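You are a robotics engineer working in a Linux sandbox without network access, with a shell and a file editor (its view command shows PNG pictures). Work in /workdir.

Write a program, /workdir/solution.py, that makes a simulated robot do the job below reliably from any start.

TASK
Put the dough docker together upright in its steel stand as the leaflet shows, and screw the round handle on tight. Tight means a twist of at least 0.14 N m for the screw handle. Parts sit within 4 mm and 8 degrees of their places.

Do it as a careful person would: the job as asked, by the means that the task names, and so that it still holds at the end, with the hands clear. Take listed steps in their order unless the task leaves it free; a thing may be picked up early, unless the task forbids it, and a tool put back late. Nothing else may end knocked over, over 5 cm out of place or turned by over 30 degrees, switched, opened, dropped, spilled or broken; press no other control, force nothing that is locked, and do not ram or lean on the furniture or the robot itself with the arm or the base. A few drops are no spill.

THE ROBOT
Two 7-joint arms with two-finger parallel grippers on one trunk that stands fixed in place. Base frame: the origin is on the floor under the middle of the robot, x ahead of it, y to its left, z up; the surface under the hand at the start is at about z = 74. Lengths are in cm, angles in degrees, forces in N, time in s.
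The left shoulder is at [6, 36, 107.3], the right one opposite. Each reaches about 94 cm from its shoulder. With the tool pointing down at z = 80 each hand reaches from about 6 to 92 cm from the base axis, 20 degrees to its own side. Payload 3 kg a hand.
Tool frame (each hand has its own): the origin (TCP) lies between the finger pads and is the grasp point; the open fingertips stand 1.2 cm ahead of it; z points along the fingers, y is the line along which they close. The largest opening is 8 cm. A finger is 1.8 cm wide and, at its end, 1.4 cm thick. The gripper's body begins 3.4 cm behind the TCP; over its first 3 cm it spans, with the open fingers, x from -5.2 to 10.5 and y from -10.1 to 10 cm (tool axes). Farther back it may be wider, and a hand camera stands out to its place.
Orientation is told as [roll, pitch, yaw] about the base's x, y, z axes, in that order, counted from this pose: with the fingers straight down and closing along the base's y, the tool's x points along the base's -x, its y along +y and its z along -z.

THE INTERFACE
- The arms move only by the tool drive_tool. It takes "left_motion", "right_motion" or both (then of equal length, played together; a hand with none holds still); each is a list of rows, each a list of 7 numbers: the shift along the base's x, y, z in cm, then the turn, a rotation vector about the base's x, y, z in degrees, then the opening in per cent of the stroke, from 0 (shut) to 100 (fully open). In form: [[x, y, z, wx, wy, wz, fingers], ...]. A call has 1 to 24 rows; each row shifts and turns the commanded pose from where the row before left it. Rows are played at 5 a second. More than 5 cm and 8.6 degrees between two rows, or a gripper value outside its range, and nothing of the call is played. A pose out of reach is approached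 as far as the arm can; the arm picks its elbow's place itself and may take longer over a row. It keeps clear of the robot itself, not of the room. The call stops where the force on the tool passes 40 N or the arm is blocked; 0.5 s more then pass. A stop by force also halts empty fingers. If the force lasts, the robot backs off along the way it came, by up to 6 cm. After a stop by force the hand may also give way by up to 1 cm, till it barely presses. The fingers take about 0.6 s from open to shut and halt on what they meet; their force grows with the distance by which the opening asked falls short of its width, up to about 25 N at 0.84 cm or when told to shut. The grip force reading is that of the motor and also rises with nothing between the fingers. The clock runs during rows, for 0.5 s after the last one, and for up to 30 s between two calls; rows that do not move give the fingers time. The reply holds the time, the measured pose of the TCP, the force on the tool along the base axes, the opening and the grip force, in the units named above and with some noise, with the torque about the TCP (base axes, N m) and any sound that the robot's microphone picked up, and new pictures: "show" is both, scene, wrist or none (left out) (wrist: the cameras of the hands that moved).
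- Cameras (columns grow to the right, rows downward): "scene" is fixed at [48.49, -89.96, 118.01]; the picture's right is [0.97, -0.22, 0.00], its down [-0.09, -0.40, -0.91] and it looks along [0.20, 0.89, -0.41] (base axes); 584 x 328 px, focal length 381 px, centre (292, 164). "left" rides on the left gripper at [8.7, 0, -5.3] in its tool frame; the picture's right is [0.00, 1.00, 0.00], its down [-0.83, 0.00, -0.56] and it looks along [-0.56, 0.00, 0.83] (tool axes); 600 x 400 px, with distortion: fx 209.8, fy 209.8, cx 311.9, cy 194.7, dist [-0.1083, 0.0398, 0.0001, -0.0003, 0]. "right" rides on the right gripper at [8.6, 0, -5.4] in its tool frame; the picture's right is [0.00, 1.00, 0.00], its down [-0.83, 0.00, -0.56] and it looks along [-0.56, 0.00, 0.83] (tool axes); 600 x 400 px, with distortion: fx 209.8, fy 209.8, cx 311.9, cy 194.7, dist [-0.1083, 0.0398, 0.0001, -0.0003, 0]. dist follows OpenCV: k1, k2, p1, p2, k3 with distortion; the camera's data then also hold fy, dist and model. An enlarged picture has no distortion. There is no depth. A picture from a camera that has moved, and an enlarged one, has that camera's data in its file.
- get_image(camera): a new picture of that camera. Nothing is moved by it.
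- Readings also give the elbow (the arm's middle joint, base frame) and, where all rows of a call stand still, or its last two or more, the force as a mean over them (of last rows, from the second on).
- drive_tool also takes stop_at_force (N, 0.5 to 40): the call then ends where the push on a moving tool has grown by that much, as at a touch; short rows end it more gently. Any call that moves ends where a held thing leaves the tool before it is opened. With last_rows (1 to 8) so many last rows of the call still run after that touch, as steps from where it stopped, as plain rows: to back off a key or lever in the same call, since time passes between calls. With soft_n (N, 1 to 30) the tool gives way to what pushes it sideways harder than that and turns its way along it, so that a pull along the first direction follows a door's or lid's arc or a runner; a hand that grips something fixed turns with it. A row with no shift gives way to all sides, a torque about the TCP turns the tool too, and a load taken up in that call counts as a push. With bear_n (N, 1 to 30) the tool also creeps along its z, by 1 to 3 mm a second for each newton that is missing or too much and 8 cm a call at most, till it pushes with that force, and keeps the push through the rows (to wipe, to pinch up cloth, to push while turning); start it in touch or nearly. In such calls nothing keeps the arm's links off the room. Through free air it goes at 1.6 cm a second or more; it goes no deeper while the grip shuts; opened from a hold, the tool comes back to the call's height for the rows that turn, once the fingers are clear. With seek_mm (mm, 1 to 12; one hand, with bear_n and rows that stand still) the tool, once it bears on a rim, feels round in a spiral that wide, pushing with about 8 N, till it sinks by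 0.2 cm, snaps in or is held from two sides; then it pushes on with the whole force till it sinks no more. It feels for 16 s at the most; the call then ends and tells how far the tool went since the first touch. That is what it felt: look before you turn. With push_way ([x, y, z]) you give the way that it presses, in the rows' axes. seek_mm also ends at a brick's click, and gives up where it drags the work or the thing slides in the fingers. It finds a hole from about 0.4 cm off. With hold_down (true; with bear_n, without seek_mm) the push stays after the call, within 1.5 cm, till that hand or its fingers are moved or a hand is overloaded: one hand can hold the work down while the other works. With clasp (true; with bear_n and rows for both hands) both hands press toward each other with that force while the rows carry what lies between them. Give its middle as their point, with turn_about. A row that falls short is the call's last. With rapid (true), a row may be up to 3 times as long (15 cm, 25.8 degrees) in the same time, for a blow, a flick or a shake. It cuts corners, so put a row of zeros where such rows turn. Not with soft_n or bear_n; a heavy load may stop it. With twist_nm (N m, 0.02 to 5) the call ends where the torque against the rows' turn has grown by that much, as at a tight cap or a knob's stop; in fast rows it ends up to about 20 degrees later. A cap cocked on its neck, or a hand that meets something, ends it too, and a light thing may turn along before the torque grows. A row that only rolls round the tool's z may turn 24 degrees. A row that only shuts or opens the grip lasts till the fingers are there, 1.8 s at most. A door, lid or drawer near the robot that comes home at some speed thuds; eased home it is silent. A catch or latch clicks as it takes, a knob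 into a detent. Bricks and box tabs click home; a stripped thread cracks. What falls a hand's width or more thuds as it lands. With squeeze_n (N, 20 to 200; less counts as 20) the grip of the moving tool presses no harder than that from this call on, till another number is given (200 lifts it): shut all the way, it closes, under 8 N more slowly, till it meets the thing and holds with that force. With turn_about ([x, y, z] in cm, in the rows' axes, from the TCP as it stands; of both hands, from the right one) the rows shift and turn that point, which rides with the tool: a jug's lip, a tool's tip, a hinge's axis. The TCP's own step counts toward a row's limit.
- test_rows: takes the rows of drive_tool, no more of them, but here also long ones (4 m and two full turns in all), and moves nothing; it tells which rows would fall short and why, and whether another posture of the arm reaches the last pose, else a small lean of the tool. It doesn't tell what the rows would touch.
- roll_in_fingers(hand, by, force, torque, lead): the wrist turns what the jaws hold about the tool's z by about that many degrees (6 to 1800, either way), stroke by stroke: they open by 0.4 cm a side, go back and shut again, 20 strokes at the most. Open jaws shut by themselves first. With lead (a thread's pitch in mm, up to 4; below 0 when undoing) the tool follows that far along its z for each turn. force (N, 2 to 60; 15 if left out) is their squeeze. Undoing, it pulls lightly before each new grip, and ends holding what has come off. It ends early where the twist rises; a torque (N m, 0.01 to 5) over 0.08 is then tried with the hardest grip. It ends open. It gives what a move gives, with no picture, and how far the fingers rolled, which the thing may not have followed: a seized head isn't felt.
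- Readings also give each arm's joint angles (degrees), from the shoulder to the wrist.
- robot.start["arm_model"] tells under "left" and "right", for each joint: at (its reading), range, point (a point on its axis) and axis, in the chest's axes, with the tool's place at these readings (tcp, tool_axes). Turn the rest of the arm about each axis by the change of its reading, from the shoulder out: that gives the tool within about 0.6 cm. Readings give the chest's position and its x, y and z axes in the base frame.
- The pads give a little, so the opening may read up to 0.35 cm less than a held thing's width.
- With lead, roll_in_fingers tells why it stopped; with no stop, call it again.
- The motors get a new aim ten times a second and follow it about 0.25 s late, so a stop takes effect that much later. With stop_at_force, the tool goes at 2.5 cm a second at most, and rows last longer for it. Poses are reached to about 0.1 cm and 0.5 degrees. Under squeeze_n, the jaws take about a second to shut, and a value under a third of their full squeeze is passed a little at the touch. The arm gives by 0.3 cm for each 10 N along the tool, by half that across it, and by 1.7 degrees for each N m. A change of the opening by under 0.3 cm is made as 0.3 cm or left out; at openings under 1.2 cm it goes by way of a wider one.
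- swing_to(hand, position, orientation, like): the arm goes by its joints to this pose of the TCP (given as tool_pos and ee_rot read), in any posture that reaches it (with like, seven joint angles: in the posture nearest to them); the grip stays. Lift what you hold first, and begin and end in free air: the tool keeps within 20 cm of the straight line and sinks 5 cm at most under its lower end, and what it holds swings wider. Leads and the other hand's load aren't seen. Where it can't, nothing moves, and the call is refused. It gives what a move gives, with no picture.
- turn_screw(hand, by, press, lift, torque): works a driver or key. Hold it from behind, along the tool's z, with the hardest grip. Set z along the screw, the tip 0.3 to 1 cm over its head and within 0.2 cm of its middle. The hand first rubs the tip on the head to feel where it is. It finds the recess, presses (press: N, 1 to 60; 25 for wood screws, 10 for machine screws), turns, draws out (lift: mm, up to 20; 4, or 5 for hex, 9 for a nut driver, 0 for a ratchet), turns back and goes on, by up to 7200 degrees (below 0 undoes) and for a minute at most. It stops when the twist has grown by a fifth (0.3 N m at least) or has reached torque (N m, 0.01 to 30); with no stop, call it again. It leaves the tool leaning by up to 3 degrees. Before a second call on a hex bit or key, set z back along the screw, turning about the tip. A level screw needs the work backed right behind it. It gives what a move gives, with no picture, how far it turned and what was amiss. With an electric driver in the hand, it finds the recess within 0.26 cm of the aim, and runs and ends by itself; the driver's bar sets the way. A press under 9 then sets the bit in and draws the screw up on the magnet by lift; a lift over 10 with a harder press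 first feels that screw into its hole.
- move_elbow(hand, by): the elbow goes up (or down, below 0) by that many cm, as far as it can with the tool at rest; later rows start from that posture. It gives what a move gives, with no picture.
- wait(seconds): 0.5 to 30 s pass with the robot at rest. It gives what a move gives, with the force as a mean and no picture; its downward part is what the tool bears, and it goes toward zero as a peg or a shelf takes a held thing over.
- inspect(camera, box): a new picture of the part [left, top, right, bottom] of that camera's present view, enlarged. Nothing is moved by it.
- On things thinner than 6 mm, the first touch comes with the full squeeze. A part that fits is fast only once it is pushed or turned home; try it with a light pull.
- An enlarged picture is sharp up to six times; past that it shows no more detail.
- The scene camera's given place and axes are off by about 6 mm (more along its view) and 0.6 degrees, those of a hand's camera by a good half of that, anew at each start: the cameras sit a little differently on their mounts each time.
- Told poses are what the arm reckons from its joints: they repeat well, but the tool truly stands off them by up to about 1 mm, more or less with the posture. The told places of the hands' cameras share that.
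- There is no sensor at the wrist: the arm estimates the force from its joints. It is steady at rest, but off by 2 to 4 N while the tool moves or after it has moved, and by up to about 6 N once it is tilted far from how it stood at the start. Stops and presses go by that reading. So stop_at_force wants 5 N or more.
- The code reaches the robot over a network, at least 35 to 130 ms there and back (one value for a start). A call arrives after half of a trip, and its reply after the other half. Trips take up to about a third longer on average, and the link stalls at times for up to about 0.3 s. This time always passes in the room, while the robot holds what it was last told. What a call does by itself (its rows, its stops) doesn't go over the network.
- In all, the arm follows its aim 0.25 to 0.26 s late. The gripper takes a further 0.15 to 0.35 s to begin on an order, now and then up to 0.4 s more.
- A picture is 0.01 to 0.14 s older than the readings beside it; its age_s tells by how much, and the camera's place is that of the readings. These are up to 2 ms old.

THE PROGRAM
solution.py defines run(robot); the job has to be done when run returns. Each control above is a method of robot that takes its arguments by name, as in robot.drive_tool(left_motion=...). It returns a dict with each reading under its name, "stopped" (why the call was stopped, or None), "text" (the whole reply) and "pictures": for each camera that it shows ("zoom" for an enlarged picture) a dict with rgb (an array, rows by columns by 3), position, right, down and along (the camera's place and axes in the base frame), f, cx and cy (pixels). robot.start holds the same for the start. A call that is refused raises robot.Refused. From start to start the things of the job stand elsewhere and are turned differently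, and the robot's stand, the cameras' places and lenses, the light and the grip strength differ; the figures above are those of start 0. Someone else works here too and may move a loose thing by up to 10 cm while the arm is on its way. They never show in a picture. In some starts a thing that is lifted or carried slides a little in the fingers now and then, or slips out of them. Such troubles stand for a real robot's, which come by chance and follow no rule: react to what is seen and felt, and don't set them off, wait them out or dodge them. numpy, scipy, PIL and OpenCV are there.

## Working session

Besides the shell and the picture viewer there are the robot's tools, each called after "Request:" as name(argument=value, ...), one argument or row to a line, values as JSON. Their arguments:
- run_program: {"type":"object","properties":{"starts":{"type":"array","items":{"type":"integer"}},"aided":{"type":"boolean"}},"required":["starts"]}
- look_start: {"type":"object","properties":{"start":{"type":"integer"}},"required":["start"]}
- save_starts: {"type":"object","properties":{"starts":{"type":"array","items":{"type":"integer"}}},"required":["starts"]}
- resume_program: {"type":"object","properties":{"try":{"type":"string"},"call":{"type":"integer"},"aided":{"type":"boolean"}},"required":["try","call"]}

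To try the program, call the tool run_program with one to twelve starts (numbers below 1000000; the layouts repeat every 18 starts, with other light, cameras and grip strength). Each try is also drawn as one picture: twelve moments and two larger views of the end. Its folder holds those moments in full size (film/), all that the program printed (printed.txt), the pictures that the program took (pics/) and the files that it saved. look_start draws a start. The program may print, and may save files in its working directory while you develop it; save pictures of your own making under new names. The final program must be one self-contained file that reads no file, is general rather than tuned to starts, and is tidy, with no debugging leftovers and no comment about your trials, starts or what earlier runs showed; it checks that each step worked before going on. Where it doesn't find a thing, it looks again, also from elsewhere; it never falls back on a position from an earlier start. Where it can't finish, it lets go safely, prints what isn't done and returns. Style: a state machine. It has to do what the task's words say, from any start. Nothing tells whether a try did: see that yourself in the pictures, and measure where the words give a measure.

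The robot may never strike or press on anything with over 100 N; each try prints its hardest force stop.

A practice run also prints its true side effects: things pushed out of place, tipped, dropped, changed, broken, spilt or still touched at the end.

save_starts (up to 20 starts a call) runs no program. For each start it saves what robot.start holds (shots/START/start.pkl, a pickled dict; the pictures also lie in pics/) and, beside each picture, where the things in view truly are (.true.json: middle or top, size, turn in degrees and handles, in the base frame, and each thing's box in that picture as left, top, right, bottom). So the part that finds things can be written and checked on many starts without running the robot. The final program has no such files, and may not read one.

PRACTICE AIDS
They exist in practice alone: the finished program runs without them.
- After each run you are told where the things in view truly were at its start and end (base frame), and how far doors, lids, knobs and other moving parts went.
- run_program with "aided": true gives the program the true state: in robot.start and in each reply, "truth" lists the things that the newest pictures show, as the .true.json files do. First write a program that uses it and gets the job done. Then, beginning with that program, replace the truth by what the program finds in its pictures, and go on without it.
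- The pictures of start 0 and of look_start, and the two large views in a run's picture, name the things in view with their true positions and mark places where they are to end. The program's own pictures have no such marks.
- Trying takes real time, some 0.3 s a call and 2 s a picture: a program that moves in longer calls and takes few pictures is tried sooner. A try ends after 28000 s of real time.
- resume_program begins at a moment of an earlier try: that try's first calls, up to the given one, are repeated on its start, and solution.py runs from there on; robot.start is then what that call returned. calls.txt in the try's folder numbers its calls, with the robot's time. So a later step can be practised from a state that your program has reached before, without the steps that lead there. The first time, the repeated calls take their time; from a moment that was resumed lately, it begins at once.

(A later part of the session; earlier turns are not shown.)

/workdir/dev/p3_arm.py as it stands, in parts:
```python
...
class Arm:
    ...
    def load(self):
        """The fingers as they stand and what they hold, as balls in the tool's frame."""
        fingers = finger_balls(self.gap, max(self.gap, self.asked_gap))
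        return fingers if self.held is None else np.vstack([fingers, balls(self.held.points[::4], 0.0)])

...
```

```bash
cd /workdir && cat dev/p6_job.py dev/harness.py dev/t9.py dev/t10.py dev/ck.py
```

```text
# ---------------------------------------------------------------- the job

LOOK_HEIGHT = 99.0  # of the TCP: the open fingers pass over the axle's tip
SURVEYS = [((42, 36), (66, 36), (66, 10), (46, 12)), ((36, 48), (58, 54), (70, 24), (56, 2), (38, 18))]
GOOD_FIT = 0.4
HOVER = 0.4  # of a part over its place, before it is lowered
TWIST = 0.25  # N m, with a margin over the 0.14 that is asked
PITCH = 1.25  # mm, of the axle's thread
SETBACKS_A_STEP = 8


class Job:
    """The state machine: each state is a method that returns the next one."""

    def __init__(self, robot):
        self.robot = robot
        self.arms = [Arm(robot, side) for side in ("left", "right")]
        self.scene = Scene(self.arms)
        self.arm = self.part = self.grasp = None
        self.retry = self.calibrate  # the state that follows a setback
        self.surveys = self.setbacks = 0

    def run(self, state):
        while state:
            try:
                state = state()
            except (Setback, self.robot.Refused) as setback:
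                print(f"Setback: {setback}.")
                self.setbacks += 1
                state = self.recover if self.setbacks <= SETBACKS_A_STEP else self.give_up

    @property
    def kind(self):
        """The sort of part that is due."""
        return ORDER[len(self.scene.built)]

    # ---- shared moves

    def travel(self, arm, goal, within=0.6, without=()):
        """Take an arm to a pose by a clear way, with the other arm at its home."""
        for other in self.arms:
            if other is not arm and apart(other.aim, other.home) > 1:
                other.go(*self.scene.route(other, other.home))
        arm.go(*self.scene.route(arm, goal, without), within=within)

    def two_views(self, arm, points, attitude, height, margin, without, used=()):
        views = []
        for pose in self.scene.vantages(arm, points, attitude, height, without, used):
            self.travel(arm, pose)
            views.append(arm.look(points, margin))
        return views

    def measure(self, part):
        """Fit a loose part in two enlarged views, and from elsewhere if need be; False if it isn't there."""
        kind, used = part.kind, []
        arm = min(self.arms, key=lambda arm: apart(arm.shoulder, part.middle))
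        attitude = [0, 0, heading(part.middle - arm.shoulder)]
        while not part.views and len(used) < 4:
            standing = kind is AXLE and part.place[2, 2] > 0.9
            points = part.points if standing else part.middle + circle(max(kind.radius, (kind.high - kind.low) / 2), 0)
            views = self.two_views(arm, points, attitude, LOOK_HEIGHT, 1.8, [part], used)
            if not views:
                break
            place, score = (fit_part(kind, views, [part.place], (0.5, 0.5, 0.1, 1, 1, 0.5), 1.3) if standing
                            else fit_resting(kind, views, part.middle))
            used += views
            if score > GOOD_FIT:
                part.place, part.views = place, views
        if not part.views:
            self.scene.loose.remove(part)
        return bool(part.views)

    def measure_in_hand(self, arm):
        """Correct the place of the held part, which may have slid in the fingers; False if it can't be made out."""
        held = arm.held
        far = held.kind.points[:, 2] < (-10 if held.kind is AXLE else np.inf)
        view = arm.look(carry(arm.tool, held.points[far]), 0.7, past_held=False)
        sights = [(view.seen_from(view.tool), held.kind.shape)]
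        slack = [0.1, 0.03, 0.1, 1, 0.5 if held.kind is HANDLE else 3, 1 if held.kind is AXLE else 4]
        place, score = fit(sights, fit(sights, held.place, 2 * np.array(slack), slack=0.1, search=0.2)[0], slack, slack=0.1)
        for tilt in (0, -20, 20):
            guess = frame(rotation=turn(Y * tilt)) @ held.place
            slid, better = fit(sights, guess, [0.6, 0.05, 0.6, 2, 15, 15], slack=0.1, search=1.2)
            slid, better = fit(sights, slid, slack, slack=0.1)
            if better > 1.25 * score:
                place, score = slid, better
        if score > GOOD_FIT:
            held.place = place
        return score > GOOD_FIT

    def feed(self, arm, depth, least):
        """Lower the held part by depth or until it is stopped; where that is too soon, feel for the way in."""
        start = arm.pose[2]
        for _ in range(3):
            arm.drive(shifted(arm.aim, Z * (start - depth - arm.aim[2])), stop_at_force=7)
            if start - arm.pose[2] > least:
                return
            arm.call("drive_tool", **{f"{arm.side}_motion": [[0] * 7] * 3}, bear_n=5, seek_mm=3, push_way=[0, 0, -1])
            arm.aim = arm.pose
        raise Setback(f"the {self.kind.name} caught {start - arm.pose[2] - HOVER:.1f} cm down its way")

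    def put_down(self, arm):
        """Put the held part on a free place of the table."""
        kind = arm.held.kind
        for _ in range(2):
            cost, pose, place = self.scene.plan_set_down(arm, kind, arm.held.place)
            if np.isinf(cost):
                raise Setback(f"there is no place to put the {kind.name} down")
            self.travel(arm, shifted(pose, Z * 2.5))
            before = arm.held.place
            self.measure_in_hand(arm)
            if angle(before[:3, 2], arm.held.place[:3, 2]) < 8:
                break
        pose = pose_near(place @ inverse(arm.held.place), pose)
        arm.go(shifted(pose, Z * 1.2), within=0.1, step=1.5)
        arm.drive(shifted(pose, -Z * 0.1), stop_at_force=6)
        arm.release(min(kind.width + 2, STROKE))
        self.scene.loose.insert(0, Thing(kind, place))
        self.rise(arm, 6)

    def rise(self, arm, by):
        arm.go(shifted(arm.aim, Z * by), step=2.5)

    # ---- states

    def calibrate(self):
        for arm in self.arms:
            for x, y in SURVEYS[0]:
                self.travel(arm, shifted(arm.home, [x - 42, (y - 36) * arm.outward, 0]))
                if arm.calibrate():
                    break
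            else:
                raise Setback(f"the {arm.side} camera can't make out its own fingers")
        self.retry = self.survey
        return self.survey

    def survey(self):
        """Look over the whole table and note where everything is."""
        scene, views = self.scene, []
        spots = SURVEYS[self.setbacks > 1 and self.surveys % 2]
        self.surveys += 1
        for arm in self.arms:
            own = []
            for x, y in spots:
                self.travel(arm, np.r_[x, y * arm.outward, arm.home[2:]])
                own.append(arm.look())
            arm.tone = wood_tone(own)
            for view in own:
                view.tone = arm.tone
            views += own
        scene.update(views)
        return self.choose

    def choose(self):
        """Settle on the next part and on how to take it."""
        self.retry = self.survey
        if len(self.scene.built) == len(ORDER):
            return self.finish
        if self.arm and self.arm.held:
            return self.aim if self.setbacks % 3 else self.set_down
        for part in [part for part in self.scene.loose if part.kind is self.kind]:
            if part in self.scene.loose and self.measure(part):
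                for other in [other for other in self.scene.loose if apart(other.middle, part.middle) < 7]:
                    self.measure(other)
                self.part, self.grasp = part, self.scene.plan_pick(part)
                if self.grasp:
                    return self.pick
        raise Setback(f"no {self.kind.name} is in sight and within reach")

    def pick(self):
        """Take a last close look at the part, grip it and lift it."""
        part, kind = self.part, self.part.kind
        arm, held, planned, gap = self.grasp
        self.arm, arm.asked_gap = arm, gap
        closing = tool_axes(planned)[:, 1]
        upward = unit(Z - closing[2] * closing) * max(4.2, part.points[:, 2].max() - planned[2] + 2.4)
        self.travel(arm, shifted(planned, upward))
        points = part.points
        near = arm.look(points[np.linalg.norm(points - planned[:3], axis=1) < 8], 1.0)
        rested = frame(Z * self.scene.sunk(part)) @ part.place
        spread = (0.3, 0.3, 0.05, 1, 1, 0.5) if kind is AXLE else (0.3, 0.3, 0.05, 3, 3, 3)
        place, score = fit_part(kind, part.views + [near], [rested], spread, search=0.4)
        if score < GOOD_FIT or np.linalg.norm(place[:3, 3] - part.place[:3, 3]) > 0.6:
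            part.views = []
            raise Setback(f"the {kind.name} is not where it was")
        part.place = place
        pose = pose_near(place @ inverse(held), planned)
        arm.go(shifted(pose, upward * 0.6), within=0.08)
        if not arm.drive(pose, stop_at_force=10) and np.linalg.norm(arm.pose[:3] - pose[:3]) > 0.3:
            part.views = []
            raise Setback(f"the fingers met something on their way to the {kind.name}")
        self.scene.loose.remove(part)
        held = inverse(arm.tool) @ place
        arm.set_gap(0)
        if not -0.55 < arm.gap - kind.width < 0.3:
            raise Setback(f"the fingers closed to {arm.gap:.1f} cm on the {kind.name}")
        held[1, 3] -= carry(held, Z * kind.grips[0])[1]
        arm.held = Thing(kind, held)
        arm.go(shifted(arm.aim, Z * 4.5), step=1.2)
        return self.aim

    def aim(self):
        """Bring the part right over its place, measuring both with the same camera."""
        arm, scene, kind = self.arm, self.scene, self.kind
        cost, yaw, planned = scene.plan_mount(arm, kind, arm.held.place)
        if np.isinf(cost):
            return self.set_down
        target = scene.stand if kind is AXLE else scene.built[0]
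        marks = carry(target.place, circle(1.5, STAND.high, 8) if kind is AXLE else AXLE.solids[0].points[::4])
        hang = -(arm.load()[:, :3] @ tool_axes(planned)[2]).min()
        views = self.two_views(arm, marks, planned[3:], marks[:, 2].max() + hang + 3, 1.6, [target])
        if not self.measure_in_hand(arm):
            raise Setback(f"the {kind.name} can't be made out in the fingers")
        mouth = scene.find_mouth(views)
        cost, yaw, planned = scene.plan_mount(arm, kind, arm.held.place)
        if np.isinf(cost):
            return self.set_down
        over = pose_near(level(mouth + Z * (HOVER - kind.low), yaw) @ inverse(arm.held.place), planned)
        self.travel(arm, shifted(over, Z * 2))
        arm.go(over, within=0.04, step=1.2)
        return self.screw if kind is HANDLE else self.lower

    def lower(self):
        """Lower the axle into its socket, or a wheel or spacer over the thread, and let go."""
        arm, kind = self.arm, self.kind
        above = carry(arm.tool, arm.held.place[:3, 3])[2] - self.scene.seat(kind)[2, 3]
        depth = above + 0.2 if kind is AXLE else min(above - 0.15, 3.2 - kind.low)
        self.feed(arm, depth, above - 0.4 if kind is AXLE else THREAD + 0.75)
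        self.retry, self.scene.newest = self.verify, Thing(kind, self.scene.seat(kind))
        arm.release(kind.width + 1.8)
        self.rise(arm, 5.5)
        return self.verify

    def screw(self):
        """Set the handle on the thread and start it under a light push."""
        arm = self.arm
        self.feed(arm, HOVER + 1.2, HOVER + 0.3)
        self.retry, self.scene.newest = self.tighten, Thing(HANDLE, arm.tool @ arm.held.place)
        arm.held = None
        arm.call("drive_tool", **{f"{arm.side}_motion": [[0, 0, 0, 0, 0, -15, 0]] * 6}, bear_n=5)
        arm.aim = arm.pose
        arm.release(HANDLE.width + 1.6)
        return self.tighten

    def tighten(self):
        """Roll the handle down its thread until the twist is reached twice running."""
        arm, seat, felt = self.arm, self.scene.seat(HANDLE), 0
        arm.asked_gap = HANDLE.width + 1.6
        for _ in range(7):
            grip = np.r_[carry(seat, Z * 2.6), 0, 0, arm.aim[5]]
            arm.go(*([grip] if apart(arm.aim, grip) < 1 else self.scene.route(arm, shifted(grip, Z * 5)) + [grip]),
                   within=0.08, step=1.2)
            reply = arm.call("roll_in_fingers", hand=arm.side, by=900, force=20, torque=TWIST, lead=PITCH)
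            arm.aim = arm.pose
            tight = "torque asked for" in (reply["stopped"] or "")
            if tight and felt and reply["fingers rolled"] < 120:
                self.rise(arm, 6)
                return self.verify
            felt = tight
        raise Setback("the handle does not get tight")

    def verify(self):
        """See that the part sits in its place."""
        arm, scene, kind = self.arm, self.scene, self.kind
        part = Thing(kind, scene.seat(kind))
        arm.asked_gap = STROKE
        attitude, height = [0, 0, heading(part.middle - arm.shoulder)], max(LOOK_HEIGHT, part.points[:, 2].max() + 4)
        guesses = [part.place @ level((0, 0, 0), a) for a in ((0, 10, 20) if kind is PIN_WHEEL else (0,))]
        spread, used = (0.1, 0.1, 0.2, 1, 1, 0.5 if kind is AXLE else 4), []
        for quick in (True, False, False)[kind in (AXLE, HANDLE):]:
            views = ([arm.look(part.points)] if quick else
                     self.two_views(arm, part.points, attitude, height, 1.0, [scene.newest, *scene.built], used))
            used += views
            place, score = fit_part(kind, views, guesses, spread, search=0.3) if views else (None, 0)
            if score > GOOD_FIT and abs(place[2, 3] - part.place[2, 3]) < 0.35:
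                break
        else:
            self.retry = self.tighten if kind is HANDLE else self.survey
            raise Setback(f"the {kind.name} is not in its place")
        if kind is AXLE:
            part.place = place
        scene.built.append(part)
        scene.newest, self.setbacks = None, 0
        print(f"Step {len(scene.built)}: the {kind.name} is in place.")
        return self.choose

    def set_down(self):
        """Put the part down so that it can be taken in a better way or by the other arm."""
        self.put_down(self.arm)
        return self.choose

    def recover(self):
        """Back out, and go on from what is now the case."""
        for arm in self.arms:
            if arm.held is None and arm.gap < 6:
                arm.release(arm.gap + 1.5)
            if arm.aim[2] < arm.home[2] - 1:
                self.rise(arm, 5)
            if arm.held is None:
                arm.asked_gap = STROKE
        return self.retry

    def give_up(self):
        """Let go safely and tell what is left."""
        for arm in self.arms:
            for step in (self.recover, lambda: arm.held and self.put_down(arm)):
                with contextlib.suppress(Setback, self.robot.Refused):
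                    step()
        return self.finish

    def finish(self):
        """Take the hands away and tell how far the job got."""
        for arm in self.arms:
            with contextlib.suppress(Setback, self.robot.Refused):
                arm.go(*self.scene.route(arm, arm.home))
        left = [kind.name for kind in ORDER[len(self.scene.built):]]
        print(f"Not done: {', '.join(left)}." if left else "Done: the docker is together and its handle is tight.")


def run(robot):
    job = Job(robot)
    job.run(job.calibrate)


# ================= development harness (never in the final file) =================
import pickle as _pk, time as _tm, os as _os, copy as _cp, traceback as _tb
np.set_printoptions(precision=2, suppress=True, linewidth=200)
_REC = []; _FITS = []; _STATE = {'n': 0, 'time': 0, 'pics': 0}
def say(*a):
    with open('log.txt', 'a') as f: print(f"[{_STATE['n']} t{_STATE['time']:.0f}]", *a, file=f)
class _Proxy:
    def __init__(s, r): s._r = r; s.start = r.start; s.Refused = r.Refused
    def __getattr__(s, name):
        def call(**kw):
            try: r = getattr(s._r, name)(**kw)
            except s._r.Refused as e:
                say('   REFUSED', name, e); _REC.append((name, kw, e)); _STATE['n'] += 1; raise
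            _STATE['n'] += 1; _STATE['time'] = r.get('time', _STATE['time']); _REC.append((name, kw, r))
            if r.get('pictures'): _STATE['pics'] += 1
            ex = [l for l in r['text'].split('\n') if l and not l.startswith(('left_', 'right_', 'chest', 'time')) and 'joints allow' not in l and 'stops so far' not in l]
            if name not in ('inspect', 'get_image'):
                h = kw.get('hand') or ('left' if 'left_motion' in kw else 'right')
                opt = {k: v for k, v in kw.items() if not k.endswith('motion')}
                if ex or r['stopped'] or set(opt) - {'stop_at_force'}:
                    say('   ', name, h, opt, 'pos', r.get(h + '_tool_pos'), r.get(h + '_ee_rot'), 'F', r.get(h + '_force'), 'T', r.get(h + '_ft_torque'), 'gap', r.get(h + '_finger_gap'), '|', r['stopped'], ex)
            return r
        return call
def _desc(f): return f"{f[:3,3]} axis {f[:3,2]} tilt {angle(f[:3,2],Z):.1f} yaw {heading(f[:,0]):.1f}"
_fp = fit_part
def fit_part(kind, views, guesses, *a, **k):
    t = _tm.time(); r = _fp(kind, views, guesses, *a, **k)
    if _FITS and _FITS[-1][1] == [v.idx for v in views] and abs(_FITS[-1][3] - r[1]) < .015: return r
    _FITS.append((kind.name, [v.idx for v in views], r[0], r[1]))
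    say(f'  fit#{len(_FITS)-1}', kind.name, [v.idx for v in views], _desc(r[0]), f'score {r[1]:.2f} ({_tm.time()-t:.1f}s)'); return r
_look = Arm.look
_VIEWS = {}
def _look2(s, *a, **k):
    v = _look(s, *a, **k); v.idx = len(_REC) - 1; _VIEWS[v.idx] = dict(camera=v.camera, tool=v.tool, tone=v.tone, hidden=np.packbits(v.hidden), side=s.side, gap=s.gap); return v
Arm.look = _look2
_cal = Arm.calibrate
def _cal2(s):
    r = _cal(s); say('  calib', s.side, s.correction[:3, 3], turn_vector(s.correction[:3, :3]), f'score {r:.2f}'); return r
Arm.calibrate = _cal2
_fit = fit; _LAST = []
def fit(sights, *a, **k):
    r = _fit(sights, *a, **k); _LAST.append((sights, r)); del _LAST[:-12]; return r
_mih = Job.measure_in_hand
def _mih2(s, arm):
    b = arm.held.place; del _LAST[:]
    try: return _mih(s, arm)
    finally:
        sc = [r[1] for _, r in _LAST]; v = _LAST[0][0][0][0]; p = arm.held.place
        _FITS.append((arm.held.kind.name, [v.idx], v.tool @ p, max(sc), v.tool @ b))
        say(f'  inhand#{len(_FITS)-1}', arm.held.kind.name, [v.idx], p[:3, 3], 'moved', p[:3, 3] - b[:3, 3], turn_vector(p[:3, :3] @ b[:3, :3].T), 'scores', np.array(sc)[[0, 2, 4, 6][:len(sc) // 2 + 1]], 'gap', arm.gap)
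Job.measure_in_hand = _mih2
_fm = Scene.find_mouth
def _fm2(s, views):
    del _LAST[:]
    try: return _fm(s, views)
    finally:
        if _LAST:
            p, sc = max((r for _, r in _LAST), key=lambda r: r[1]); _FITS.append(('tip' if s.built else 'socket', [v.idx for v in views], p, sc))
            say(f'  mouth#{len(_FITS)-1}', [v.idx for v in views], _desc(p), f'score {sc:.2f}')
Scene.find_mouth = _fm2
_up = Scene.update
def _up2(s, views):
    try: _up(s, views)
    finally:
        say('  views', [v.idx for v in views], 'tones', np.array([a.tone for a in s.arms]).ravel())
        say('  fixtures', '; '.join(f"{t.kind.name} {t.place[:2,3]} {heading(t.place[:,1])-90:.1f} {getattr(t,'score',0):.2f}" for t in s.fixtures))
        say('  loose', '; '.join(f"{t.kind.name} {t.middle[:2]}" for t in s.loose))
Scene.update = _up2
_pp = Scene.plan_pick
def _pp2(s, part):
    t = _tm.time(); r = _pp(s, part)
    say('  plan', part.kind.name, r and f'{r[0].side} {r[2]} held {r[1][:3, 3]} tau {angle(-Z, r[1][:3, 2]):.0f} gap {r[3]:.1f}', f'sunk {s.sunk(part):.2f} ({_tm.time()-t:.1f}s)'); return r
Scene.plan_pick = _pp2
def _snapshot(job):
    memo = {id(job.robot): None}
    for a in job.arms: memo[id(a.readings)] = None; memo[id(a.lens)] = {k: (v if k != 'rgb' else np.zeros((400, 600, 0))) for k, v in a.lens.items()}
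    things = job.scene.loose + ([job.part] if job.part else [])
    for t in things:
        for v in t.views: v.maps = {}
    for k in _KINDS: memo[id(k)] = k.name
    j = _cp.deepcopy(job, memo)
    def plain(o):
        if isinstance(o, (Job, Arm, Scene, Thing, View)):
            if id(o) not in seen:
                seen[id(o)] = d = {'__c': type(o).__name__}; d.update({k: plain(v) for k, v in o.__dict__.items()})
                if 'logs' in d: d['logs'] = d['logs'].astype(np.float16)
            return seen[id(o)]
        if isinstance(o, (list, tuple)): return type(o)(plain(v) for v in o)
        if callable(o): return o.__name__
        return o
    seen = {}
    return plain(j)
_KINDS = [GUIDE, SPACER, PIN_WHEEL, HANDLE, AXLE, STAND, LEAFLET, AXLE_BOARD, PIN_BOARD]
def _restore(d, robot, readings):
    seen = {}
    def make(o):
        if isinstance(o, dict) and '__c' in o:
            if id(o) not in seen:
                seen[id(o)] = x = object.__new__(globals()[o['__c']]); x.__dict__.update({k: make(v) for k, v in o.items() if k != '__c'})
                if isinstance(x, Thing): x.kind = next(k for k in _KINDS if k.name == x.kind)
                if isinstance(x, View): x.logs = x.logs.astype(np.float32)
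                if isinstance(x, (Arm, Job)): x.robot = robot
                if isinstance(x, Arm): x.readings = dict(readings)
            return seen[id(o)]
        if isinstance(o, (list, tuple)): return type(o)(make(v) for v in o)
        return o
    j = make(d); j.retry = getattr(j, j.retry); return j
def _wrap_state(name):
    f = getattr(Job, name)
    def g(s):
        say('STATE', name, len(s.scene.built))
        if name in ('choose', 'aim', 'screw', 'recover', 'set_down') and SAVE:
            _pk.dump((name, _snapshot(s), {k: v for k, v in s.arms[0].readings.items() if k != 'pictures'}), open(f"ck_{_STATE['n']:04d}.pkl", 'wb'))
        if STOP_AT and STOP_AT(s, name): return None
        try: return f(s)
        except Setback as e: say('SETBACK', e); raise
    g.__name__ = name; setattr(Job, name, g)
for _n in 'calibrate survey choose pick aim lower verify set_down screw tighten inspect recover give_up finish'.split():
    if hasattr(Job, _n): _wrap_state(_n)
SAVE = True; STOP_AT = None; RESUME = None; SCRIPT = None
def run(robot):
    proxy = _Proxy(robot)
    try:
        if RESUME:
            name, d, _ = _pk.load(open(RESUME, 'rb')); _STATE['n'] = int(RESUME[-8:-4]); job = _restore(d, proxy, robot.start)
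            (SCRIPT or (lambda j: j.run(getattr(j, name))))(job)
        else:
            job = Job(proxy); (SCRIPT or (lambda j: j.run(j.calibrate)))(job)
    except Exception:
        say(_tb.format_exc()); print(_tb.format_exc()[-700:])
    finally:
        _pk.dump(dict(start=robot.start, rec=[(n, k, r if isinstance(r, dict) else str(r)) for n, k, r in _REC], fits=_FITS, views=_VIEWS), open('rec.pkl', 'wb'))
exec(open('/workdir/dev/ck.py').read())
import glob
LAY={}
for d in sorted(glob.glob('/workdir/runs/01[34]_*')):
    if os.path.exists(d+'/ck_9999.pkl'): LAY[int(d.split('start')[1])%18]=d
def full(s,n=10):
    s.built=[]
    for k in ORDER[:n]: s.built.append(Thing(k,s.seat(k)))
def desc(s,p):
    r=s.plan_pick(p)
    return 'NONE' if not r else f'{r[0].side[0]}{angle(-Z,r[1][:3,2]):.0f}'+('' if np.isfinite(s.plan_mount(r[0],p.kind,r[1])[0]) else '*')+('n' if r[3]<p.kind.width+1 else '')
if __name__=='__main__':
  for L in ([int(a) for a in sys.argv[1:]] or sorted(LAY)):
    j=ck(LAY[L]+'/ck_9999.pkl'); s=j.scene; out=[]; t=time.time()
    for kind in ORDER:
        for p in [p for p in s.loose if p.kind is kind]:
            d=desc(s,p); out.append(kind.name[:3]+':'+d+(str(p.middle[:2].round()) if d=='NONE' else ''))
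            if d!='NONE': break
        s.loose.remove(p); s.built.append(Thing(kind,s.seat(kind)))
    print(L,' '.join(out),f'{time.time()-t:.0f}s',flush=True)
exec(open('/workdir/dev/t9.py').read().split('\nif __name__')[0])
CASES=[(2,'han',72,-21),(6,'spa',81,-25),(9,'han',78,-31),(10,'spa',76,-40),(11,'spa',83,-21),(12,'spa',85,-9),(12,'spa',79,1),(13,'han',67,-16),(15,'han',69,-12)]
def ballname(b,nf):
    b-=nf
    return 'finger' if b<0 else 'palm' if b<33 else 'box' if b<41 else 'cam' if b<44 else 'flange' if b<46 else 'knob' if b<48 else 'wrist'
def setup(L,x,y):
    j=ck(LAY[L]+'/ck_9999.pkl'); s=j.scene; part=min(s.loose,key=lambda p:apart(p.middle,(x,y)))
    keep=[p for p in s.loose if p is part or (part.kind is not HANDLE and p.kind is HANDLE)]
    s.loose=keep; full(s,10 if part.kind is HANDLE else 7); return j,s,part
if __name__=='__main__':
  for L,_,x,y in CASES:
    j,s,part=setup(L,x,y); kind,place=part.kind, frame(Z*s.sunk(part))@part.place
    b=s.boards[0].place
    print('L',L,kind.name,place[:3,3],'axis',place[:3,2],'sunk',round(s.sunk(part),2),'in board',carry(inverse(b),place[:3,3]),'grasps',[len(s.grasps(a,part)) for a in s.arms])
    for arm in s.arms:
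        azimuth, tilt, grip, lift = block(np.arange(0,360,7.5), range(-140, 141, 5), kind.grips if kind is not HANDLE else (-2.5,-1.9,-1,0,1,1.9,2.5), (.3,.7,.85,1,1.12)).T
        if place[2,2]<.99: azimuth += heading(place[2, :3])
        axes = place[:3, :3] @ turn(np.outer(azimuth, Z)) @ turn(np.outer(tilt, Y)) @ TOOL_DOWN
        upward = unit(Z - axes[:, 2, 1:2] * axes[..., 1])
        tools = frame(carry(place, np.outer(grip, Z)) + lift[:, None] * upward, axes)
        lean, roll = np.degrees(np.arccos(np.clip(-axes[:, 2, 2], -1, 1))), np.degrees(np.arcsin(np.abs(axes[:, 2, 1])))
        on_pad = lift * np.abs((upward * axes[..., 0]).sum(1)) < 0.57
        keep = np.flatnonzero(on_pad & (lean < 58) & (roll < 34))
        options = pose_of(tools[keep]) + np.multiply.outer([-360, 0, 360], [0, 0, 0, 0, 0, 1])[:, None]
        strain = np.maximum(*[arm.strain(shifted(options, Z * up).reshape(-1, 6)) for up in (0, 5)]).reshape(3, -1)
        ok=np.isfinite(strain.min(0)); poses=options[strain.argmin(0),np.arange(len(keep))][ok]
        if not ok.any(): continue
        fb=finger_balls(kind.width,kind.width+.8); body=arm.body(poses,fb)
        D={'table':body[...,2]-TABLE-body[...,3]}
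        for k,t in enumerate(s.fixtures+s.loose):
            if t is not part: D[f'{k}{t.kind.name}']=t.distance(body[...,:3])-body[...,3]
        names=list(D); A=np.array([D[n] for n in names]); room=A.min((0,2))
        for i in np.argsort(-room)[:3]:
            a,b=np.unravel_index(A[:,i].argmin(),A[:,i].shape); k=keep[ok][i]
            print('  ',arm.side,poses[i].round(1),f'grip {grip[k]} lift {lift[k]} room {room[i]:.2f}',names[a],ballname(b,len(fb)),'fingers',A[:,i,:len(fb)].min().round(2),'rest',A[:,i,len(fb):].min().round(2))
exec(open('/workdir/dev/rv.py').read().split("if __name__")[0])
_KINDS=list(KINDS.values())
_h=open('/workdir/dev/harness.py').read()
exec(_h[_h.index('def _restore'):_h.index('def _wrap_state')].replace("j.retry = getattr(j, j.retry)","j.retry = None; j.scene.__dict__.setdefault('newest',None)"))
def ck(path):
    name,d,readings=pickle.load(open(path if path[0]=='/' else '/workdir/runs/'+path,'rb')); j=_restore(d,None,readings)
    for a in j.arms: a.readings=dict(readings)
    return j
```

```bash
cd /workdir && ls runs | tr '\n' ' ' && ls shots/12/pics && cat dev/rv.py | head -60
```

```text
002_start0 003_start0 004_start1 004_start15 004_start4 005_start4 006_start4 007_start12 008_start4 009_start4 010_start4 011_start1 011_start12 012_start1 012_start12 013_start18 013_start19 013_start20 013_start21 013_start22 013_start23 013_start24 013_start25 013_start26 014_start25 014_start27 014_start28 014_start29 014_start30 014_start31 014_start32 014_start33 014_start34 014_start35 000_left.json
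000_left.png
000_left.true.json
000_right.json
000_right.png
000_right.true.json
000_scene.json
000_scene.png
000_scene.true.json
# usage: rv.py run cols scale  item...   (item: fN = fit N (all its views), N = view index)
exec(open('/workdir/dev/tl.py').read())
KINDS={k.name:k for k in [GUIDE, SPACER, PIN_WHEEL, HANDLE, AXLE, STAND, LEAFLET, AXLE_BOARD, PIN_BOARD]}
SHAPES={**{n:k.shape for n,k in KINDS.items()},'tip':axle_shape(-6),'socket':SOCKET}
def rec(run):
    import glob
    d=run if os.path.isdir(run) else (glob.glob(f'/workdir/runs/{run}')+glob.glob(f'/workdir/runs/{run}*'))[0]
    return pickle.load(open(d+'/rec.pkl','rb'))
def getview(R,i):
    pics=R['rec'][i][2]['pictures']; p=pics.get('zoom') or list(pics.values())[0]
    m=R['views'].get(i); v=View(p,m['tone']) if m else View(p); v.idx=i
    if m: v.camera,v.tool,v.gap,v.side=m['camera'],m['tool'],m['gap'],m['side']; v.hidden=np.unpackbits(m['hidden'])[:v.hidden.size].reshape(v.hidden.shape)
    return v
def label(im,t):
    cv2.putText(im,t,(4,20),cv2.FONT_HERSHEY_SIMPLEX,.7,(0,0,0),4); cv2.putText(im,t,(4,20),cv2.FONT_HERSHEY_SIMPLEX,.7,(255,255,0),1); return im
if __name__=='__main__' and len(sys.argv)>4:
    R=rec(sys.argv[1]); ims=[]
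    for it in sys.argv[4:]:
        if it[0] in 'fl':
            f=R['fits'][int(it[1:])]
            for i in (f[1] if it[0]=='f' else f[1][-1:]): ims.append(label(draw(getview(R,i),[(SHAPES[f[0]],f[2])]),f'{it} v{i} {f[3]:.2f}'))
        else: ims.append(label(draw(getview(R,int(it)),[]),it))
    sheet(ims,int(sys.argv[2]),float(sys.argv[3]))
```

```bash
cd /workdir && time python3 dev/t10.py 2>&1 | cut -c1-220
```

```text
L 2 handle [ 72.441 -21.379  76.43 ] axis [-0.888 -0.46  -0.008] sunk 0.09 in board [8.88  0.693 2.441] grasps [0, 0]
   right [ 74.8 -20.5  77.5  16.5 -24.5  20.5] grip -2.5 lift 1.12 room 0.30 2axle board finger fingers 0.3 rest 0.79
   right [ 74.8 -20.5  77.5  16.  -19.7  22. ] grip -2.5 lift 1.12 room 0.26 2axle board finger fingers 0.26 rest 1.73
   right [ 74.8 -20.5  77.4  16.  -19.7  22. ] grip -2.5 lift 1.0 room 0.24 2axle board finger fingers 0.24 rest 1.62
L 6 spacer [ 80.594 -25.303  74.517] axis [0.013 0.009 1.   ] sunk 0.09 in board [12.535  2.62   0.525] grasps [0, 0]
   right [ 80.6 -25.3  75.6  -0.6 -14.3  -1.9] grip 0.0 lift 1.12 room 0.07 2axle board finger fingers 0.07 rest 0.48
   right [ 80.6 -25.3  75.5  -0.6 -14.3  -1.9] grip 0.0 lift 1.0 room 0.07 2axle board finger fingers 0.07 rest 0.44
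   right [ 80.6 -25.3  75.6  -0.5  -4.3  -2. ] grip 0.0 lift 1.12 room 0.06 2axle board finger fingers 0.06 rest 0.92
L 9 handle [ 78.269 -31.378  76.453] axis [-0.29  -0.957 -0.015] sunk -0.0 in board [10.159 -3.035  2.462] grasps [0, 0]
   right [ 79.  -29.   77.6  -0.   -0.9  73.1] grip -2.5 lift 1.12 room 1.20 2axle board finger fingers 1.2 rest 2.84
   right [ 79.  -29.   77.6  -0.   -5.9  73.1] grip -2.5 lift 1.12 room 1.13 2axle board finger fingers 1.13 rest 3.03
   right [  79.   -29.    77.6    0.     5.9 -106.9] grip -2.5 lift 1.12 room 1.13 2axle board finger fingers 1.13 rest 3.03
L 10 spacer [ 75.977 -39.517  75.157] axis [0.752 0.04  0.658] sunk 0.14 in board [12.354 -6.859  1.17 ] grasps [0, 0]
   right [ 76.1 -39.8  76.2  16.8   1.6  18.8] grip 0.0 lift 1.12 room 0.22 table finger fingers 0.22 rest 2.5
   right [ 76.  -39.4  76.3   5.8  11.3 179.2] grip 0.0 lift 1.12 room 0.17 2axle board finger fingers 0.17 rest 1.19
   right [ 76.  -39.4  76.3  -5.8 -11.3  -0.8] grip 0.0 lift 1.12 room 0.17 2axle board finger fingers 0.17 rest 1.19
L 11 spacer [ 83.472 -20.673  74.524] axis [-0.031 -0.012  0.999] sunk 0.35 in board [14.774  6.774  0.533] grasps [0, 0]
   right [ 83.5 -20.7  75.4  -0.6 -16.8  38.8] grip 0.0 lift 0.85 room -0.10 1leaflet finger fingers -0.1 rest 0.12
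   right [ 83.5 -20.7  75.6  -0.6 -16.8  38.8] grip 0.0 lift 1.12 room -0.10 1leaflet finger fingers -0.1 rest 0.26
   right [ 83.5 -20.7  75.5  -0.6 -16.8  38.8] grip 0.0 lift 1.0 room -0.10 1leaflet finger fingers -0.1 rest 0.2
L 12 spacer [85.311 -8.985 75.085] axis [ 0.997 -0.077  0.024] sunk 0.35 in board [13.122  2.753  1.096] grasps [0, 0]
   right [ 85.3  -9.4  76.1 -22.9  10.6 171.7] grip 0.0 lift 1.12 room -0.24 table finger fingers -0.24 rest -0.02
   right [ 85.3  -9.4  76.1  22.9 -10.6  -8.3] grip 0.0 lift 1.12 room -0.27 12handle cam fingers -0.24 rest -0.27
   right [ 85.3  -9.4  76.1 -23.4  15.2 169.7] grip 0.0 lift 1.12 room -0.33 2axle board box fingers -0.29 rest -0.33
L 12 spacer [79.046  1.113 74.519] axis [-0.013  0.011  1.   ] sunk 0.29 in board [ 7.748 13.352  0.528] grasps [0, 0]
   left [  79.     1.1   75.6    1.1   30.2 -139.6] grip 0.0 lift 1.12 room -0.35 2axle board palm fingers 0.1 rest -0.35
   left [  79.     1.1   75.5    1.1   30.2 -139.6] grip 0.0 lift 1.0 room -0.47 2axle board palm fingers -0.02 rest -0.47
   left [  79.     1.1   75.6    1.1   30.3 -147.1] grip 0.0 lift 1.12 room -0.48 4axle wrist fingers 0.1 rest -0.48
   right [ 79.    1.1  75.2   0.2  21.  152.4] grip 0.0 lift 0.7 room -0.24 10pin wheel knob fingers -0.23 rest -0.24
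   right [ 79.    1.1  75.6  -1.  -15.2  40.1] grip 0.0 lift 1.12 room -0.26 12handle cam fingers 0.2 rest -0.26
   right [ 79.    1.1  75.4   0.2  21.  152.4] grip 0.0 lift 0.85 room -0.26 10pin wheel knob fingers -0.08 rest -0.26
L 13 handle [ 66.602 -15.583  76.422] axis [ 0.526  0.851 -0.002] sunk -0.07 in board [2.665 7.073 2.433] grasps [0, 0]
   left [  65.2  -17.6   77.5    7.6    9.8 -120.4] grip -2.5 lift 1.12 room 0.19 2axle board finger fingers 0.19 rest 2.46
   left [  65.2  -17.6   77.5    7.8   14.7 -119.7] grip -2.5 lift 1.12 room 0.18 2axle board finger fingers 0.18 rest 3.17
   left [  65.2  -17.6   77.5    7.5    4.8 -121.1] grip -2.5 lift 1.12 room 0.09 2axle board finger fingers 0.09 rest 0.76
   right [  65.4  -17.8   77.5   -8.    19.7 -124.4] grip -2.5 lift 1.12 room 0.52 2axle board finger fingers 0.52 rest 2.11
   right [ 65.4 -17.8  77.5   8.  -19.7  55.6] grip -2.5 lift 1.12 room 0.52 2axle board finger fingers 0.52 rest 2.11
   right [ 65.4 -17.8  77.5   7.8 -14.7  56.3] grip -2.5 lift 1.12 room 0.49 2axle board finger fingers 0.49 rest 2.17
L 15 handle [ 68.582 -11.995  75.252] axis [-1.     0.029 -0.011] sunk -0.02 in board [ 4.809 15.568  1.256] grasps [0, 0]
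   left [  69.6  -12.5   76.3  -24.7   23.6 -191.8] grip -1.0 lift 1.12 room -1.41 6pin wheel palm fingers -0.21 rest -1.41
   left [ 69.6 -12.5  76.3  24.7 -23.6 -11.8] grip -1.0 lift 1.12 room -1.41 6pin wheel palm fingers -0.21 rest -1.41
   left [ 70.5 -12.4  76.2  25.7 -28.1 -14.2] grip -1.9 lift 1.0 room -1.46 6pin wheel palm fingers -0.33 rest -1.46
   right [ 71.1 -12.1  76.4   0.   24.4  -1.7] grip -2.5 lift 1.12 room 0.45 0stand finger fingers 0.45 rest 0.73
   right [ 71.1 -12.1  76.3   0.   24.4  -1.7] grip -2.5 lift 1.0 room 0.45 0stand finger fingers 0.45 rest 0.62
   right [ 71.1 -12.1  76.1   0.   24.4  -1.7] grip -2.5 lift 0.85 room 0.45 0stand finger fingers 0.45 rest 0.48
real	0m13.879s
user	0m14.960s
sys	0m0.772s
```

Request:
look_start(
  start=12,
)

```text
time: 0.0
left_tool_pos: [41.52, 34.03, 99.16]
left_ee_rot: [-0.1, 0.0, 0.1]
left_force: [0.0, 0.0, 0.0]
left_ft_torque: [0.0, 0.0, 0.0]
left_finger_gap: 8.01
left_grip_force: 0.1
left_joint angles: [-0.6, -27.9, 4.0, 159.3, 2.6, 48.6, 1.3]
left_elbow: [-1.49, 35.42, 139.11]
right_tool_pos: [52.72, -1.68, 106.62]
right_ee_rot: [-0.1, 0.0, 0.1]
right_force: [0.0, 0.0, 0.0]
right_ft_torque: [0.0, 0.0, 0.0]
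right_finger_gap: 8.01
right_grip_force: 0.1
right_joint angles: [31.1, 5.8, 5.3, 112.0, -0.6, 62.3, 36.7]
right_elbow: [15.3, -29.51, 137.9]
chest position: [-0.02, 0.01, 107.29]
chest axes: [[1.0, 0.0, 0.0], [0.0, 1.0, 0.0], [0.0, 0.0, 1.0]]
pictures: runs/015_start12/pics/000_scene.png, runs/015_start12/pics/000_right.png, runs/015_start12/pics/000_left.png
```

```bash
cd /workdir && python3 -c "
import json
for L in (12,):
    d=json.load(open(f'shots/{L}/pics/000_scene.true.json'))
    print(type(d), list(d)[:5] if isinstance(d,dict) else '')
    for t in (d if isinstance(d,list) else d.get('things',d)): print(json.dumps(t)[:260])
"; cat runs/012_start12/log.txt | tail -5 | cut -c1-200
```

```text
<class 'dict'> ['time_s', 'things']
{"name": "docker axle", "centre": [78.8, -6.6, 85.0], "size": [2.6, 2.6, 19.6], "yaw": -85.0, "tilt": 0, "foot_top_z": [75.2, 94.8], "box": [356, 122, 371, 214]}
{"name": "guide wheel", "centre": [84.8, -21.8, 75.5], "size": [5.2, 5.2, 1.0], "yaw": -27.0, "tilt": 24, "foot_top_z": [73.7, 77.2], "box": [425, 242, 458, 269]}
{"name": "pin wheel", "centre": [62.3, 27.0, 75.9], "size": [5.5, 5.5, 1.4], "yaw": -123.0, "tilt": 0, "foot_top_z": [75.2, 76.6], "box": [222, 175, 245, 184]}
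{"name": "spacer", "centre": [85.0, -9.1, 75.0], "size": [2.2, 2.2, 1.0], "yaw": -94.0, "tilt": 90, "foot_top_z": [73.6, 76.5], "box": [393, 220, 403, 232]}
{"name": "pin wheel", "centre": [64.6, 41.9, 75.9], "size": [5.5, 5.5, 1.4], "yaw": 75.0, "tilt": 0, "foot_top_z": [75.2, 76.6], "box": [219, 159, 239, 166]}
{"name": "spacer", "centre": [78.9, 1.1, 74.5], "size": [2.2, 2.2, 1.0], "yaw": 125.0, "tilt": 180, "foot_top_z": [74.0, 75.0], "box": [338, 209, 349, 218]}
{"name": "pin wheel", "centre": [82.6, 34.4, 75.9], "size": [5.5, 5.5, 1.4], "yaw": -119.0, "tilt": 0, "foot_top_z": [75.2, 76.6], "box": [290, 159, 311, 166]}
{"name": "spacer", "centre": [73.6, -22.5, 75.7], "size": [2.2, 2.2, 1.0], "yaw": 19.0, "tilt": 0, "foot_top_z": [75.2, 76.2], "box": [376, 262, 391, 275]}
{"name": "pin wheel", "centre": [80.9, 43.6, 75.9], "size": [5.5, 5.5, 1.4], "yaw": 138.0, "tilt": 0, "foot_top_z": [75.2, 76.6], "box": [274, 151, 293, 158]}
{"name": "guide wheel", "centre": [61.2, -22.9, 75.5], "size": [5.2, 5.2, 1.0], "yaw": 82.0, "tilt": 25, "foot_top_z": [73.7, 77.3], "box": [290, 271, 327, 304]}
{"name": "screw handle", "centre": [72.4, -9.1, 76.4], "size": [2.5, 2.5, 7.0], "yaw": 58.0, "tilt": 90, "foot_top_z": [74.9, 78.0], "box": [316, 222, 357, 238]}
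{"name": "axle board", "centre": [72.3, -12.7, 76.1], "size": [20.0, 23.0, 4.2], "yaw": -85.0, "tilt": 0, "foot_top_z": [74.0, 78.2], "box": [263, 208, 435, 294]}
{"name": "pin wheel board", "centre": [72.8, 35.1, 75.0], "size": [20.0, 21.0, 2.0], "yaw": -91.0, "tilt": 0, "foot_top_z": [74.0, 76.0], "box": [220, 156, 315, 188]}
{"name": "docker stand", "centre": [74.5, 11.5, 76.6], "size": [14.0, 14.0, 5.2], "yaw": -90.0, "tilt": 0, "foot_top_z": [74.0, 79.2], "box": [273, 176, 336, 214]}
[326 t389] SETBACK no spacer is in sight and within reach
[326 t389] STATE give_up 5
[326 t389] STATE recover 5
[326 t389] STATE recover 5
[326 t389] STATE finish 5
```

View /workdir/runs/015_start12/pics/000_scene.png

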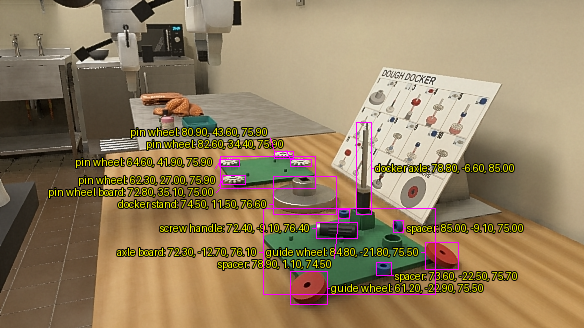

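```bash
cd /workdir && cat lg.sh; grep -n "40 N\|force" runs/012_start1/log.txt runs/012_start12/log.txt | cut -c1-330 | head; grep -n "plan" runs/012_start1/log.txt runs/012_start12/log.txt | cut -c1-200
```

```text
#!/bin/bash
# lg.sh run [from] [to]  compact log
f=$( (ls -d runs/$1 2>/dev/null || ls -d runs/$1*) | head -1)/log.txt
grep -vE "None \['stops so far[^']*'\]$" $f | grep -vE 'STATE (choose|aim|lower|verify|pick)' | awk -v a=${2:-0} -v b=${3:-99999} '{n=substr($1,2)+0} n>=a && n<=b' | sed -e 's/  */ /g' | cut -c1-${W:-190}
runs/012_start1/log.txt:37:[97 t104]     drive_tool left {} pos [64.12, 23.79, 76.48] [0.0, -0.5, -18.3] F [-1.3, -0.1, 0.3] T [-0.17, -0.12, -0.02] gap 6.48 | stopped in row 1 (left hand): the force on the tool passed its limit at 40 N (the readings are from after the stop); the commanded pose is now the measured one ['stops so
runs/012_start1/log.txt:40:[98 t106]     drive_tool left {} pos [64.18, 23.83, 81.47] [0.1, -0.5, -18.2] F [-0.4, 0.7, -0.4] T [-0.21, -0.21, -0.08] gap 0.0 | None ['stops so far: 1, the hardest at 40 N']
runs/012_start1/log.txt:42:[99 t109]     drive_tool left {} pos [41.98, 35.99, 101.99] [0.2, -0.2, -0.2] F [0.0, 0.2, -0.9] T [-0.13, 0.0, -0.15] gap 7.96 | None ['stops so far: 1, the hardest at 40 N']
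runs/012_start1/log.txt:43:[101 t111]     drive_tool left {} pos [65.99, 36.05, 102.03] [0.2, 0.1, -0.3] F [-0.3, -0.1, -0.1] T [-0.24, -0.08, -0.11] gap 7.96 | None ['stops so far: 1, the hardest at 40 N']
runs/012_start1/log.txt:44:[103 t113]     drive_tool left {} pos [66.03, 10.03, 102.08] [0.2, -0.1, -0.1] F [-0.3, 1.3, 1.1] T [-0.39, -0.06, 0.01] gap 7.96 | None ['stops so far: 1, the hardest at 40 N']
runs/012_start1/log.txt:45:[105 t115]     drive_tool left {} pos [45.99, 12.09, 102.01] [0.1, -0.2, -0.1] F [0.1, -0.9, -0.1] T [0.1, -0.15, -0.08] gap 7.96 | None ['stops so far: 1, the hardest at 40 N']
runs/012_start1/log.txt:46:[107 t117]     drive_tool left {} pos [41.94, 36.07, 102.07] [0.0, -0.1, -0.2] F [0.2, -1.4, -0.8] T [-0.06, 0.05, -0.11] gap 7.96 | None ['stops so far: 1, the hardest at 40 N']
runs/012_start1/log.txt:47:[108 t118]     drive_tool right {} pos [42.02, -35.96, 101.91] [0.2, 0.1, -0.1] F [0.2, -1.3, -0.5] T [0.37, 0.08, 0.15] gap 8.0 | None ['stops so far: 1, the hardest at 40 N']
runs/012_start1/log.txt:48:[110 t120]     drive_tool right {} pos [65.99, -35.94, 101.87] [0.2, 0.3, -0.1] F [0.8, -1.4, -0.5] T [0.26, 0.31, 0.0] gap 8.0 | None ['stops so far: 1, the hardest at 40 N']
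runs/012_start1/log.txt:49:[112 t122]     drive_tool right {} pos [65.99, -9.99, 101.94] [0.1, 0.2, -0.1] F [-0.2, -2.1, -1.8] T [0.39, -0.09, -0.01] gap 8.0 | None ['stops so far: 1, the hardest at 40 N']
runs/012_start1/log.txt:10:[34 t32]   plan axle right [ 70.59 -22.06  92.09  -0.04  -0.19  15.  ] held [ 0.   0.  -2.7] tau 0 gap 2.8 sunk 0.02 (0.6s)
runs/012_start1/log.txt:22:[66 t67]   plan guide wheel right [ 55.23 -36.32  76.71  -0.13   9.67  15.61] held [-0.17  0.    0.99] tau 10 gap 7.0 sunk 0.06 (0.4s)
runs/012_start1/log.txt:34:[92 t97]   plan pin wheel left [ 64.12  23.73  76.56   0.06  -0.62 -18.64] held [ 0.  -0.   0.3] tau 0 gap 7.2 sunk 0.10 (0.3s)
runs/012_start1/log.txt:59:[120 t131]   plan pin wheel left [ 64.19  23.55  76.56  -0.07  -0.72 -15.04] held [0.  0.  0.3] tau 0 gap 7.2 sunk 0.10 (0.3s)
runs/012_start1/log.txt:88:[145 t162]   plan spacer right [ 61.34 -16.84  76.17   0.    29.45 -89.99] held [-0.49  0.    0.87] tau 80 gap 4.0 sunk -0.06 (0.6s)
runs/012_start1/log.txt:109:[162 t189]   plan spacer right [ 76.32 -48.07  75.37  -0.71  -1.05  -5.59] held [0.02 0.   0.85] tau 0 gap 4.0 sunk 0.30 (0.4s)
runs/012_start1/log.txt:140:[189 t221]   plan pin wheel left [ 68.23  10.64  76.6   -0.05  -0.69 -29.4 ] held [0.01 0.   0.7 ] tau 0 gap 7.2 sunk -0.23 (0.4s)
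runs/012_start1/log.txt:166:[210 t246]   plan spacer right [ 61.9  -38.24  76.29  -0.    21.94 -89.05] held [-0.42  0.    1.04] tau 30 gap 4.0 sunk 0.18 (0.2s)
runs/012_start1/log.txt:196:[236 t295]   plan pin wheel right [58.7  10.83 76.61 -0.62 -0.06 55.46] held [0.  0.  0.7] tau 0 gap 7.2 sunk -0.24 (0.5s)
runs/012_start1/log.txt:229:[264 t330]   plan spacer right [ 78.19 -34.    75.38  -0.4   -1.45  -0.36] held [ 0.02 -0.    0.85] tau 0 gap 4.0 sunk 0.33 (0.5s)
runs/012_start1/log.txt:258:[289 t359]   plan pin wheel left [ 48.23  26.04  75.56   0.12  19.5  -21.62] held [-0.28  0.    0.8 ] tau 20 gap 7.2 sunk -0.15 (0.2s)
runs/012_start1/log.txt:290:[317 t394]   plan guide wheel right [ 53.52 -24.12  76.7    0.02   9.58  16.3 ] held [-0.17  0.    0.99] tau 10 gap 7.0 sunk -0.02 (0.4s)
runs/012_start1/log.txt:318:[341 t420]   plan handle right [ 64.85 -29.58  77.35  -0.    -1.72  15.91] held [0.03 0.   0.85] tau 90 gap 4.2 sunk 0.00 (1.3s)
runs/012_start1/log.txt:340:[358 t451]   plan handle right [ 49.78   0.97  75.55  -0.   -19.74 209.77] held [-1.68  0.    0.93] tau 70 gap 4.2 sunk 0.09 (3.3s)
runs/012_start1/log.txt:368:[379 t489]   plan handle None sunk 0.08 (0.2s)
runs/012_start1/log.txt:398:[407 t523]   plan handle right [ 75.96 -48.    79.73  -0.52  -1.2   -4.49] held [ 0.01 -0.    2.2 ] tau 0 gap 4.2 sunk -0.09 (1.1s)
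runs/012_start1/log.txt:426:[430 t555]   plan handle right [ 76.12 -48.2   79.71   0.06  -0.26  -9.  ] held [ 0.  -0.   2.2] tau 0 gap 4.2 sunk -0.05 (1.1s)
runs/012_start12/log.txt:14:[42 t41]   plan axle right [ 78.83  -6.61  92.09  -0.03 -19.99  34.75] held [-0.92  0.   -2.54] tau 20 gap 2.8 sunk 0.10 (0.8s)
runs/012_start12/log.txt:25:[69 t72]   plan guide wheel right [ 61.19 -22.81  76.06  -6.56  15.47  17.68] held [-0.13  0.    0.48] tau 40 gap 7.0 sunk 0.08 (0.4s)
runs/012_start12/log.txt:36:[94 t108]   plan pin wheel left [80.86 43.7  76.6   0.03 -0.63  3.59] held [0.01 0.   0.7 ] tau 0 gap 7.2 sunk -0.13 (0.2s)
runs/012_start12/log.txt:47:[119 t140]   plan spacer right [ 73.63 -22.49  76.71  -1.15 -20.1  111.58] held [ 0.34 -0.    0.94] tau 20 gap 4.0 sunk 0.10 (1.0s)
runs/012_start12/log.txt:58:[145 t173]   plan pin wheel left [ 62.2   26.96  76.6    0.03  -0.36 -18.14] held [0.  0.  0.7] tau 0 gap 7.2 sunk -0.13 (0.3s)
runs/012_start12/log.txt:68:[166 t198]   plan spacer None sunk 0.35 (0.1s)
runs/012_start12/log.txt:70:[170 t202]   plan spacer None sunk 0.32 (0.4s)
runs/012_start12/log.txt:78:[188 t224]   plan spacer None sunk 0.35 (0.1s)
runs/012_start12/log.txt:79:[188 t224]   plan spacer None sunk 0.32 (0.4s)
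runs/012_start12/log.txt:87:[206 t244]   plan spacer None sunk 0.35 (0.1s)
runs/012_start12/log.txt:88:[206 t244]   plan spacer None sunk 0.32 (0.4s)
runs/012_start12/log.txt:96:[228 t271]   plan spacer None sunk 0.35 (0.1s)
runs/012_start12/log.txt:97:[228 t271]   plan spacer None sunk 0.32 (0.4s)
runs/012_start12/log.txt:105:[246 t292]   plan spacer None sunk 0.35 (0.1s)
runs/012_start12/log.txt:106:[246 t292]   plan spacer None sunk 0.32 (0.4s)
runs/012_start12/log.txt:114:[268 t319]   plan spacer None sunk 0.35 (0.1s)
runs/012_start12/log.txt:115:[268 t319]   plan spacer None sunk 0.32 (0.4s)
runs/012_start12/log.txt:123:[286 t341]   plan spacer None sunk 0.35 (0.1s)
runs/012_start12/log.txt:124:[286 t341]   plan spacer None sunk 0.32 (0.4s)
runs/012_start12/log.txt:132:[308 t368]   plan spacer None sunk 0.35 (0.1s)
runs/012_start12/log.txt:133:[308 t368]   plan spacer None sunk 0.32 (0.4s)
runs/012_start12/log.txt:141:[326 t389]   plan spacer None sunk 0.35 (0.1s)
runs/012_start12/log.txt:142:[326 t389]   plan spacer None sunk 0.32 (0.4s)
```

```bash
cd /workdir && cat dev/ev.py; nproc; free -g | head -2
```

```text
exec(open('/workdir/dev/ck.py').read())
import glob
for d in sys.argv[1:]:
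    if not os.path.exists(d+'/ck_9999.pkl'): continue
    j=ck(os.path.abspath(d)+'/ck_9999.pkl'); R=rec(d); T={}
    for n,k,r in [(0,0,R['start'])]+R['rec']:
        for t in r.get('truth',[]) if isinstance(r,dict) else []: T[t['name'],tuple(np.round(np.array(t['centre'])/1.5))]=t
    out=[]; used=set()
    for p in j.scene.loose:
        nm={'axle':'docker axle','handle':'screw handle'}.get(p.kind.name,p.kind.name)
        k,t=min(((k,t) for k,t in T.items() if k[0]==nm),key=lambda kt:apart(kt[1]['centre'],p.middle))
        e=p.middle-t['centre']; tl=angle(p.place[:3,2],Z); used.add(k)
        out.append((p.kind.name[:3],np.hypot(*e[:2]),e[2],tl,t['tilt']))
    sc=[f[3] for f in R['fits']]
    print(os.path.basename(d),len(out),' '.join(f'{n}{a:.2f}/{z:+.2f}'+(f'[{t:.0f}v{tt}]' if tt or t>2 else '') for n,a,z,t,tt in out))
    print('     calib',[l.split('score')[1].strip() for l in open(d+'/log.txt') if 'calib ' in l],'fails',[(f[0],f[2][:2,3].round(),round(f[3],2)) for f in R['fits'] if f[3]<.5][:6])
2
               total        used        free      shared  buff/cache   available
Mem:               3           0           3           0           0           3
```

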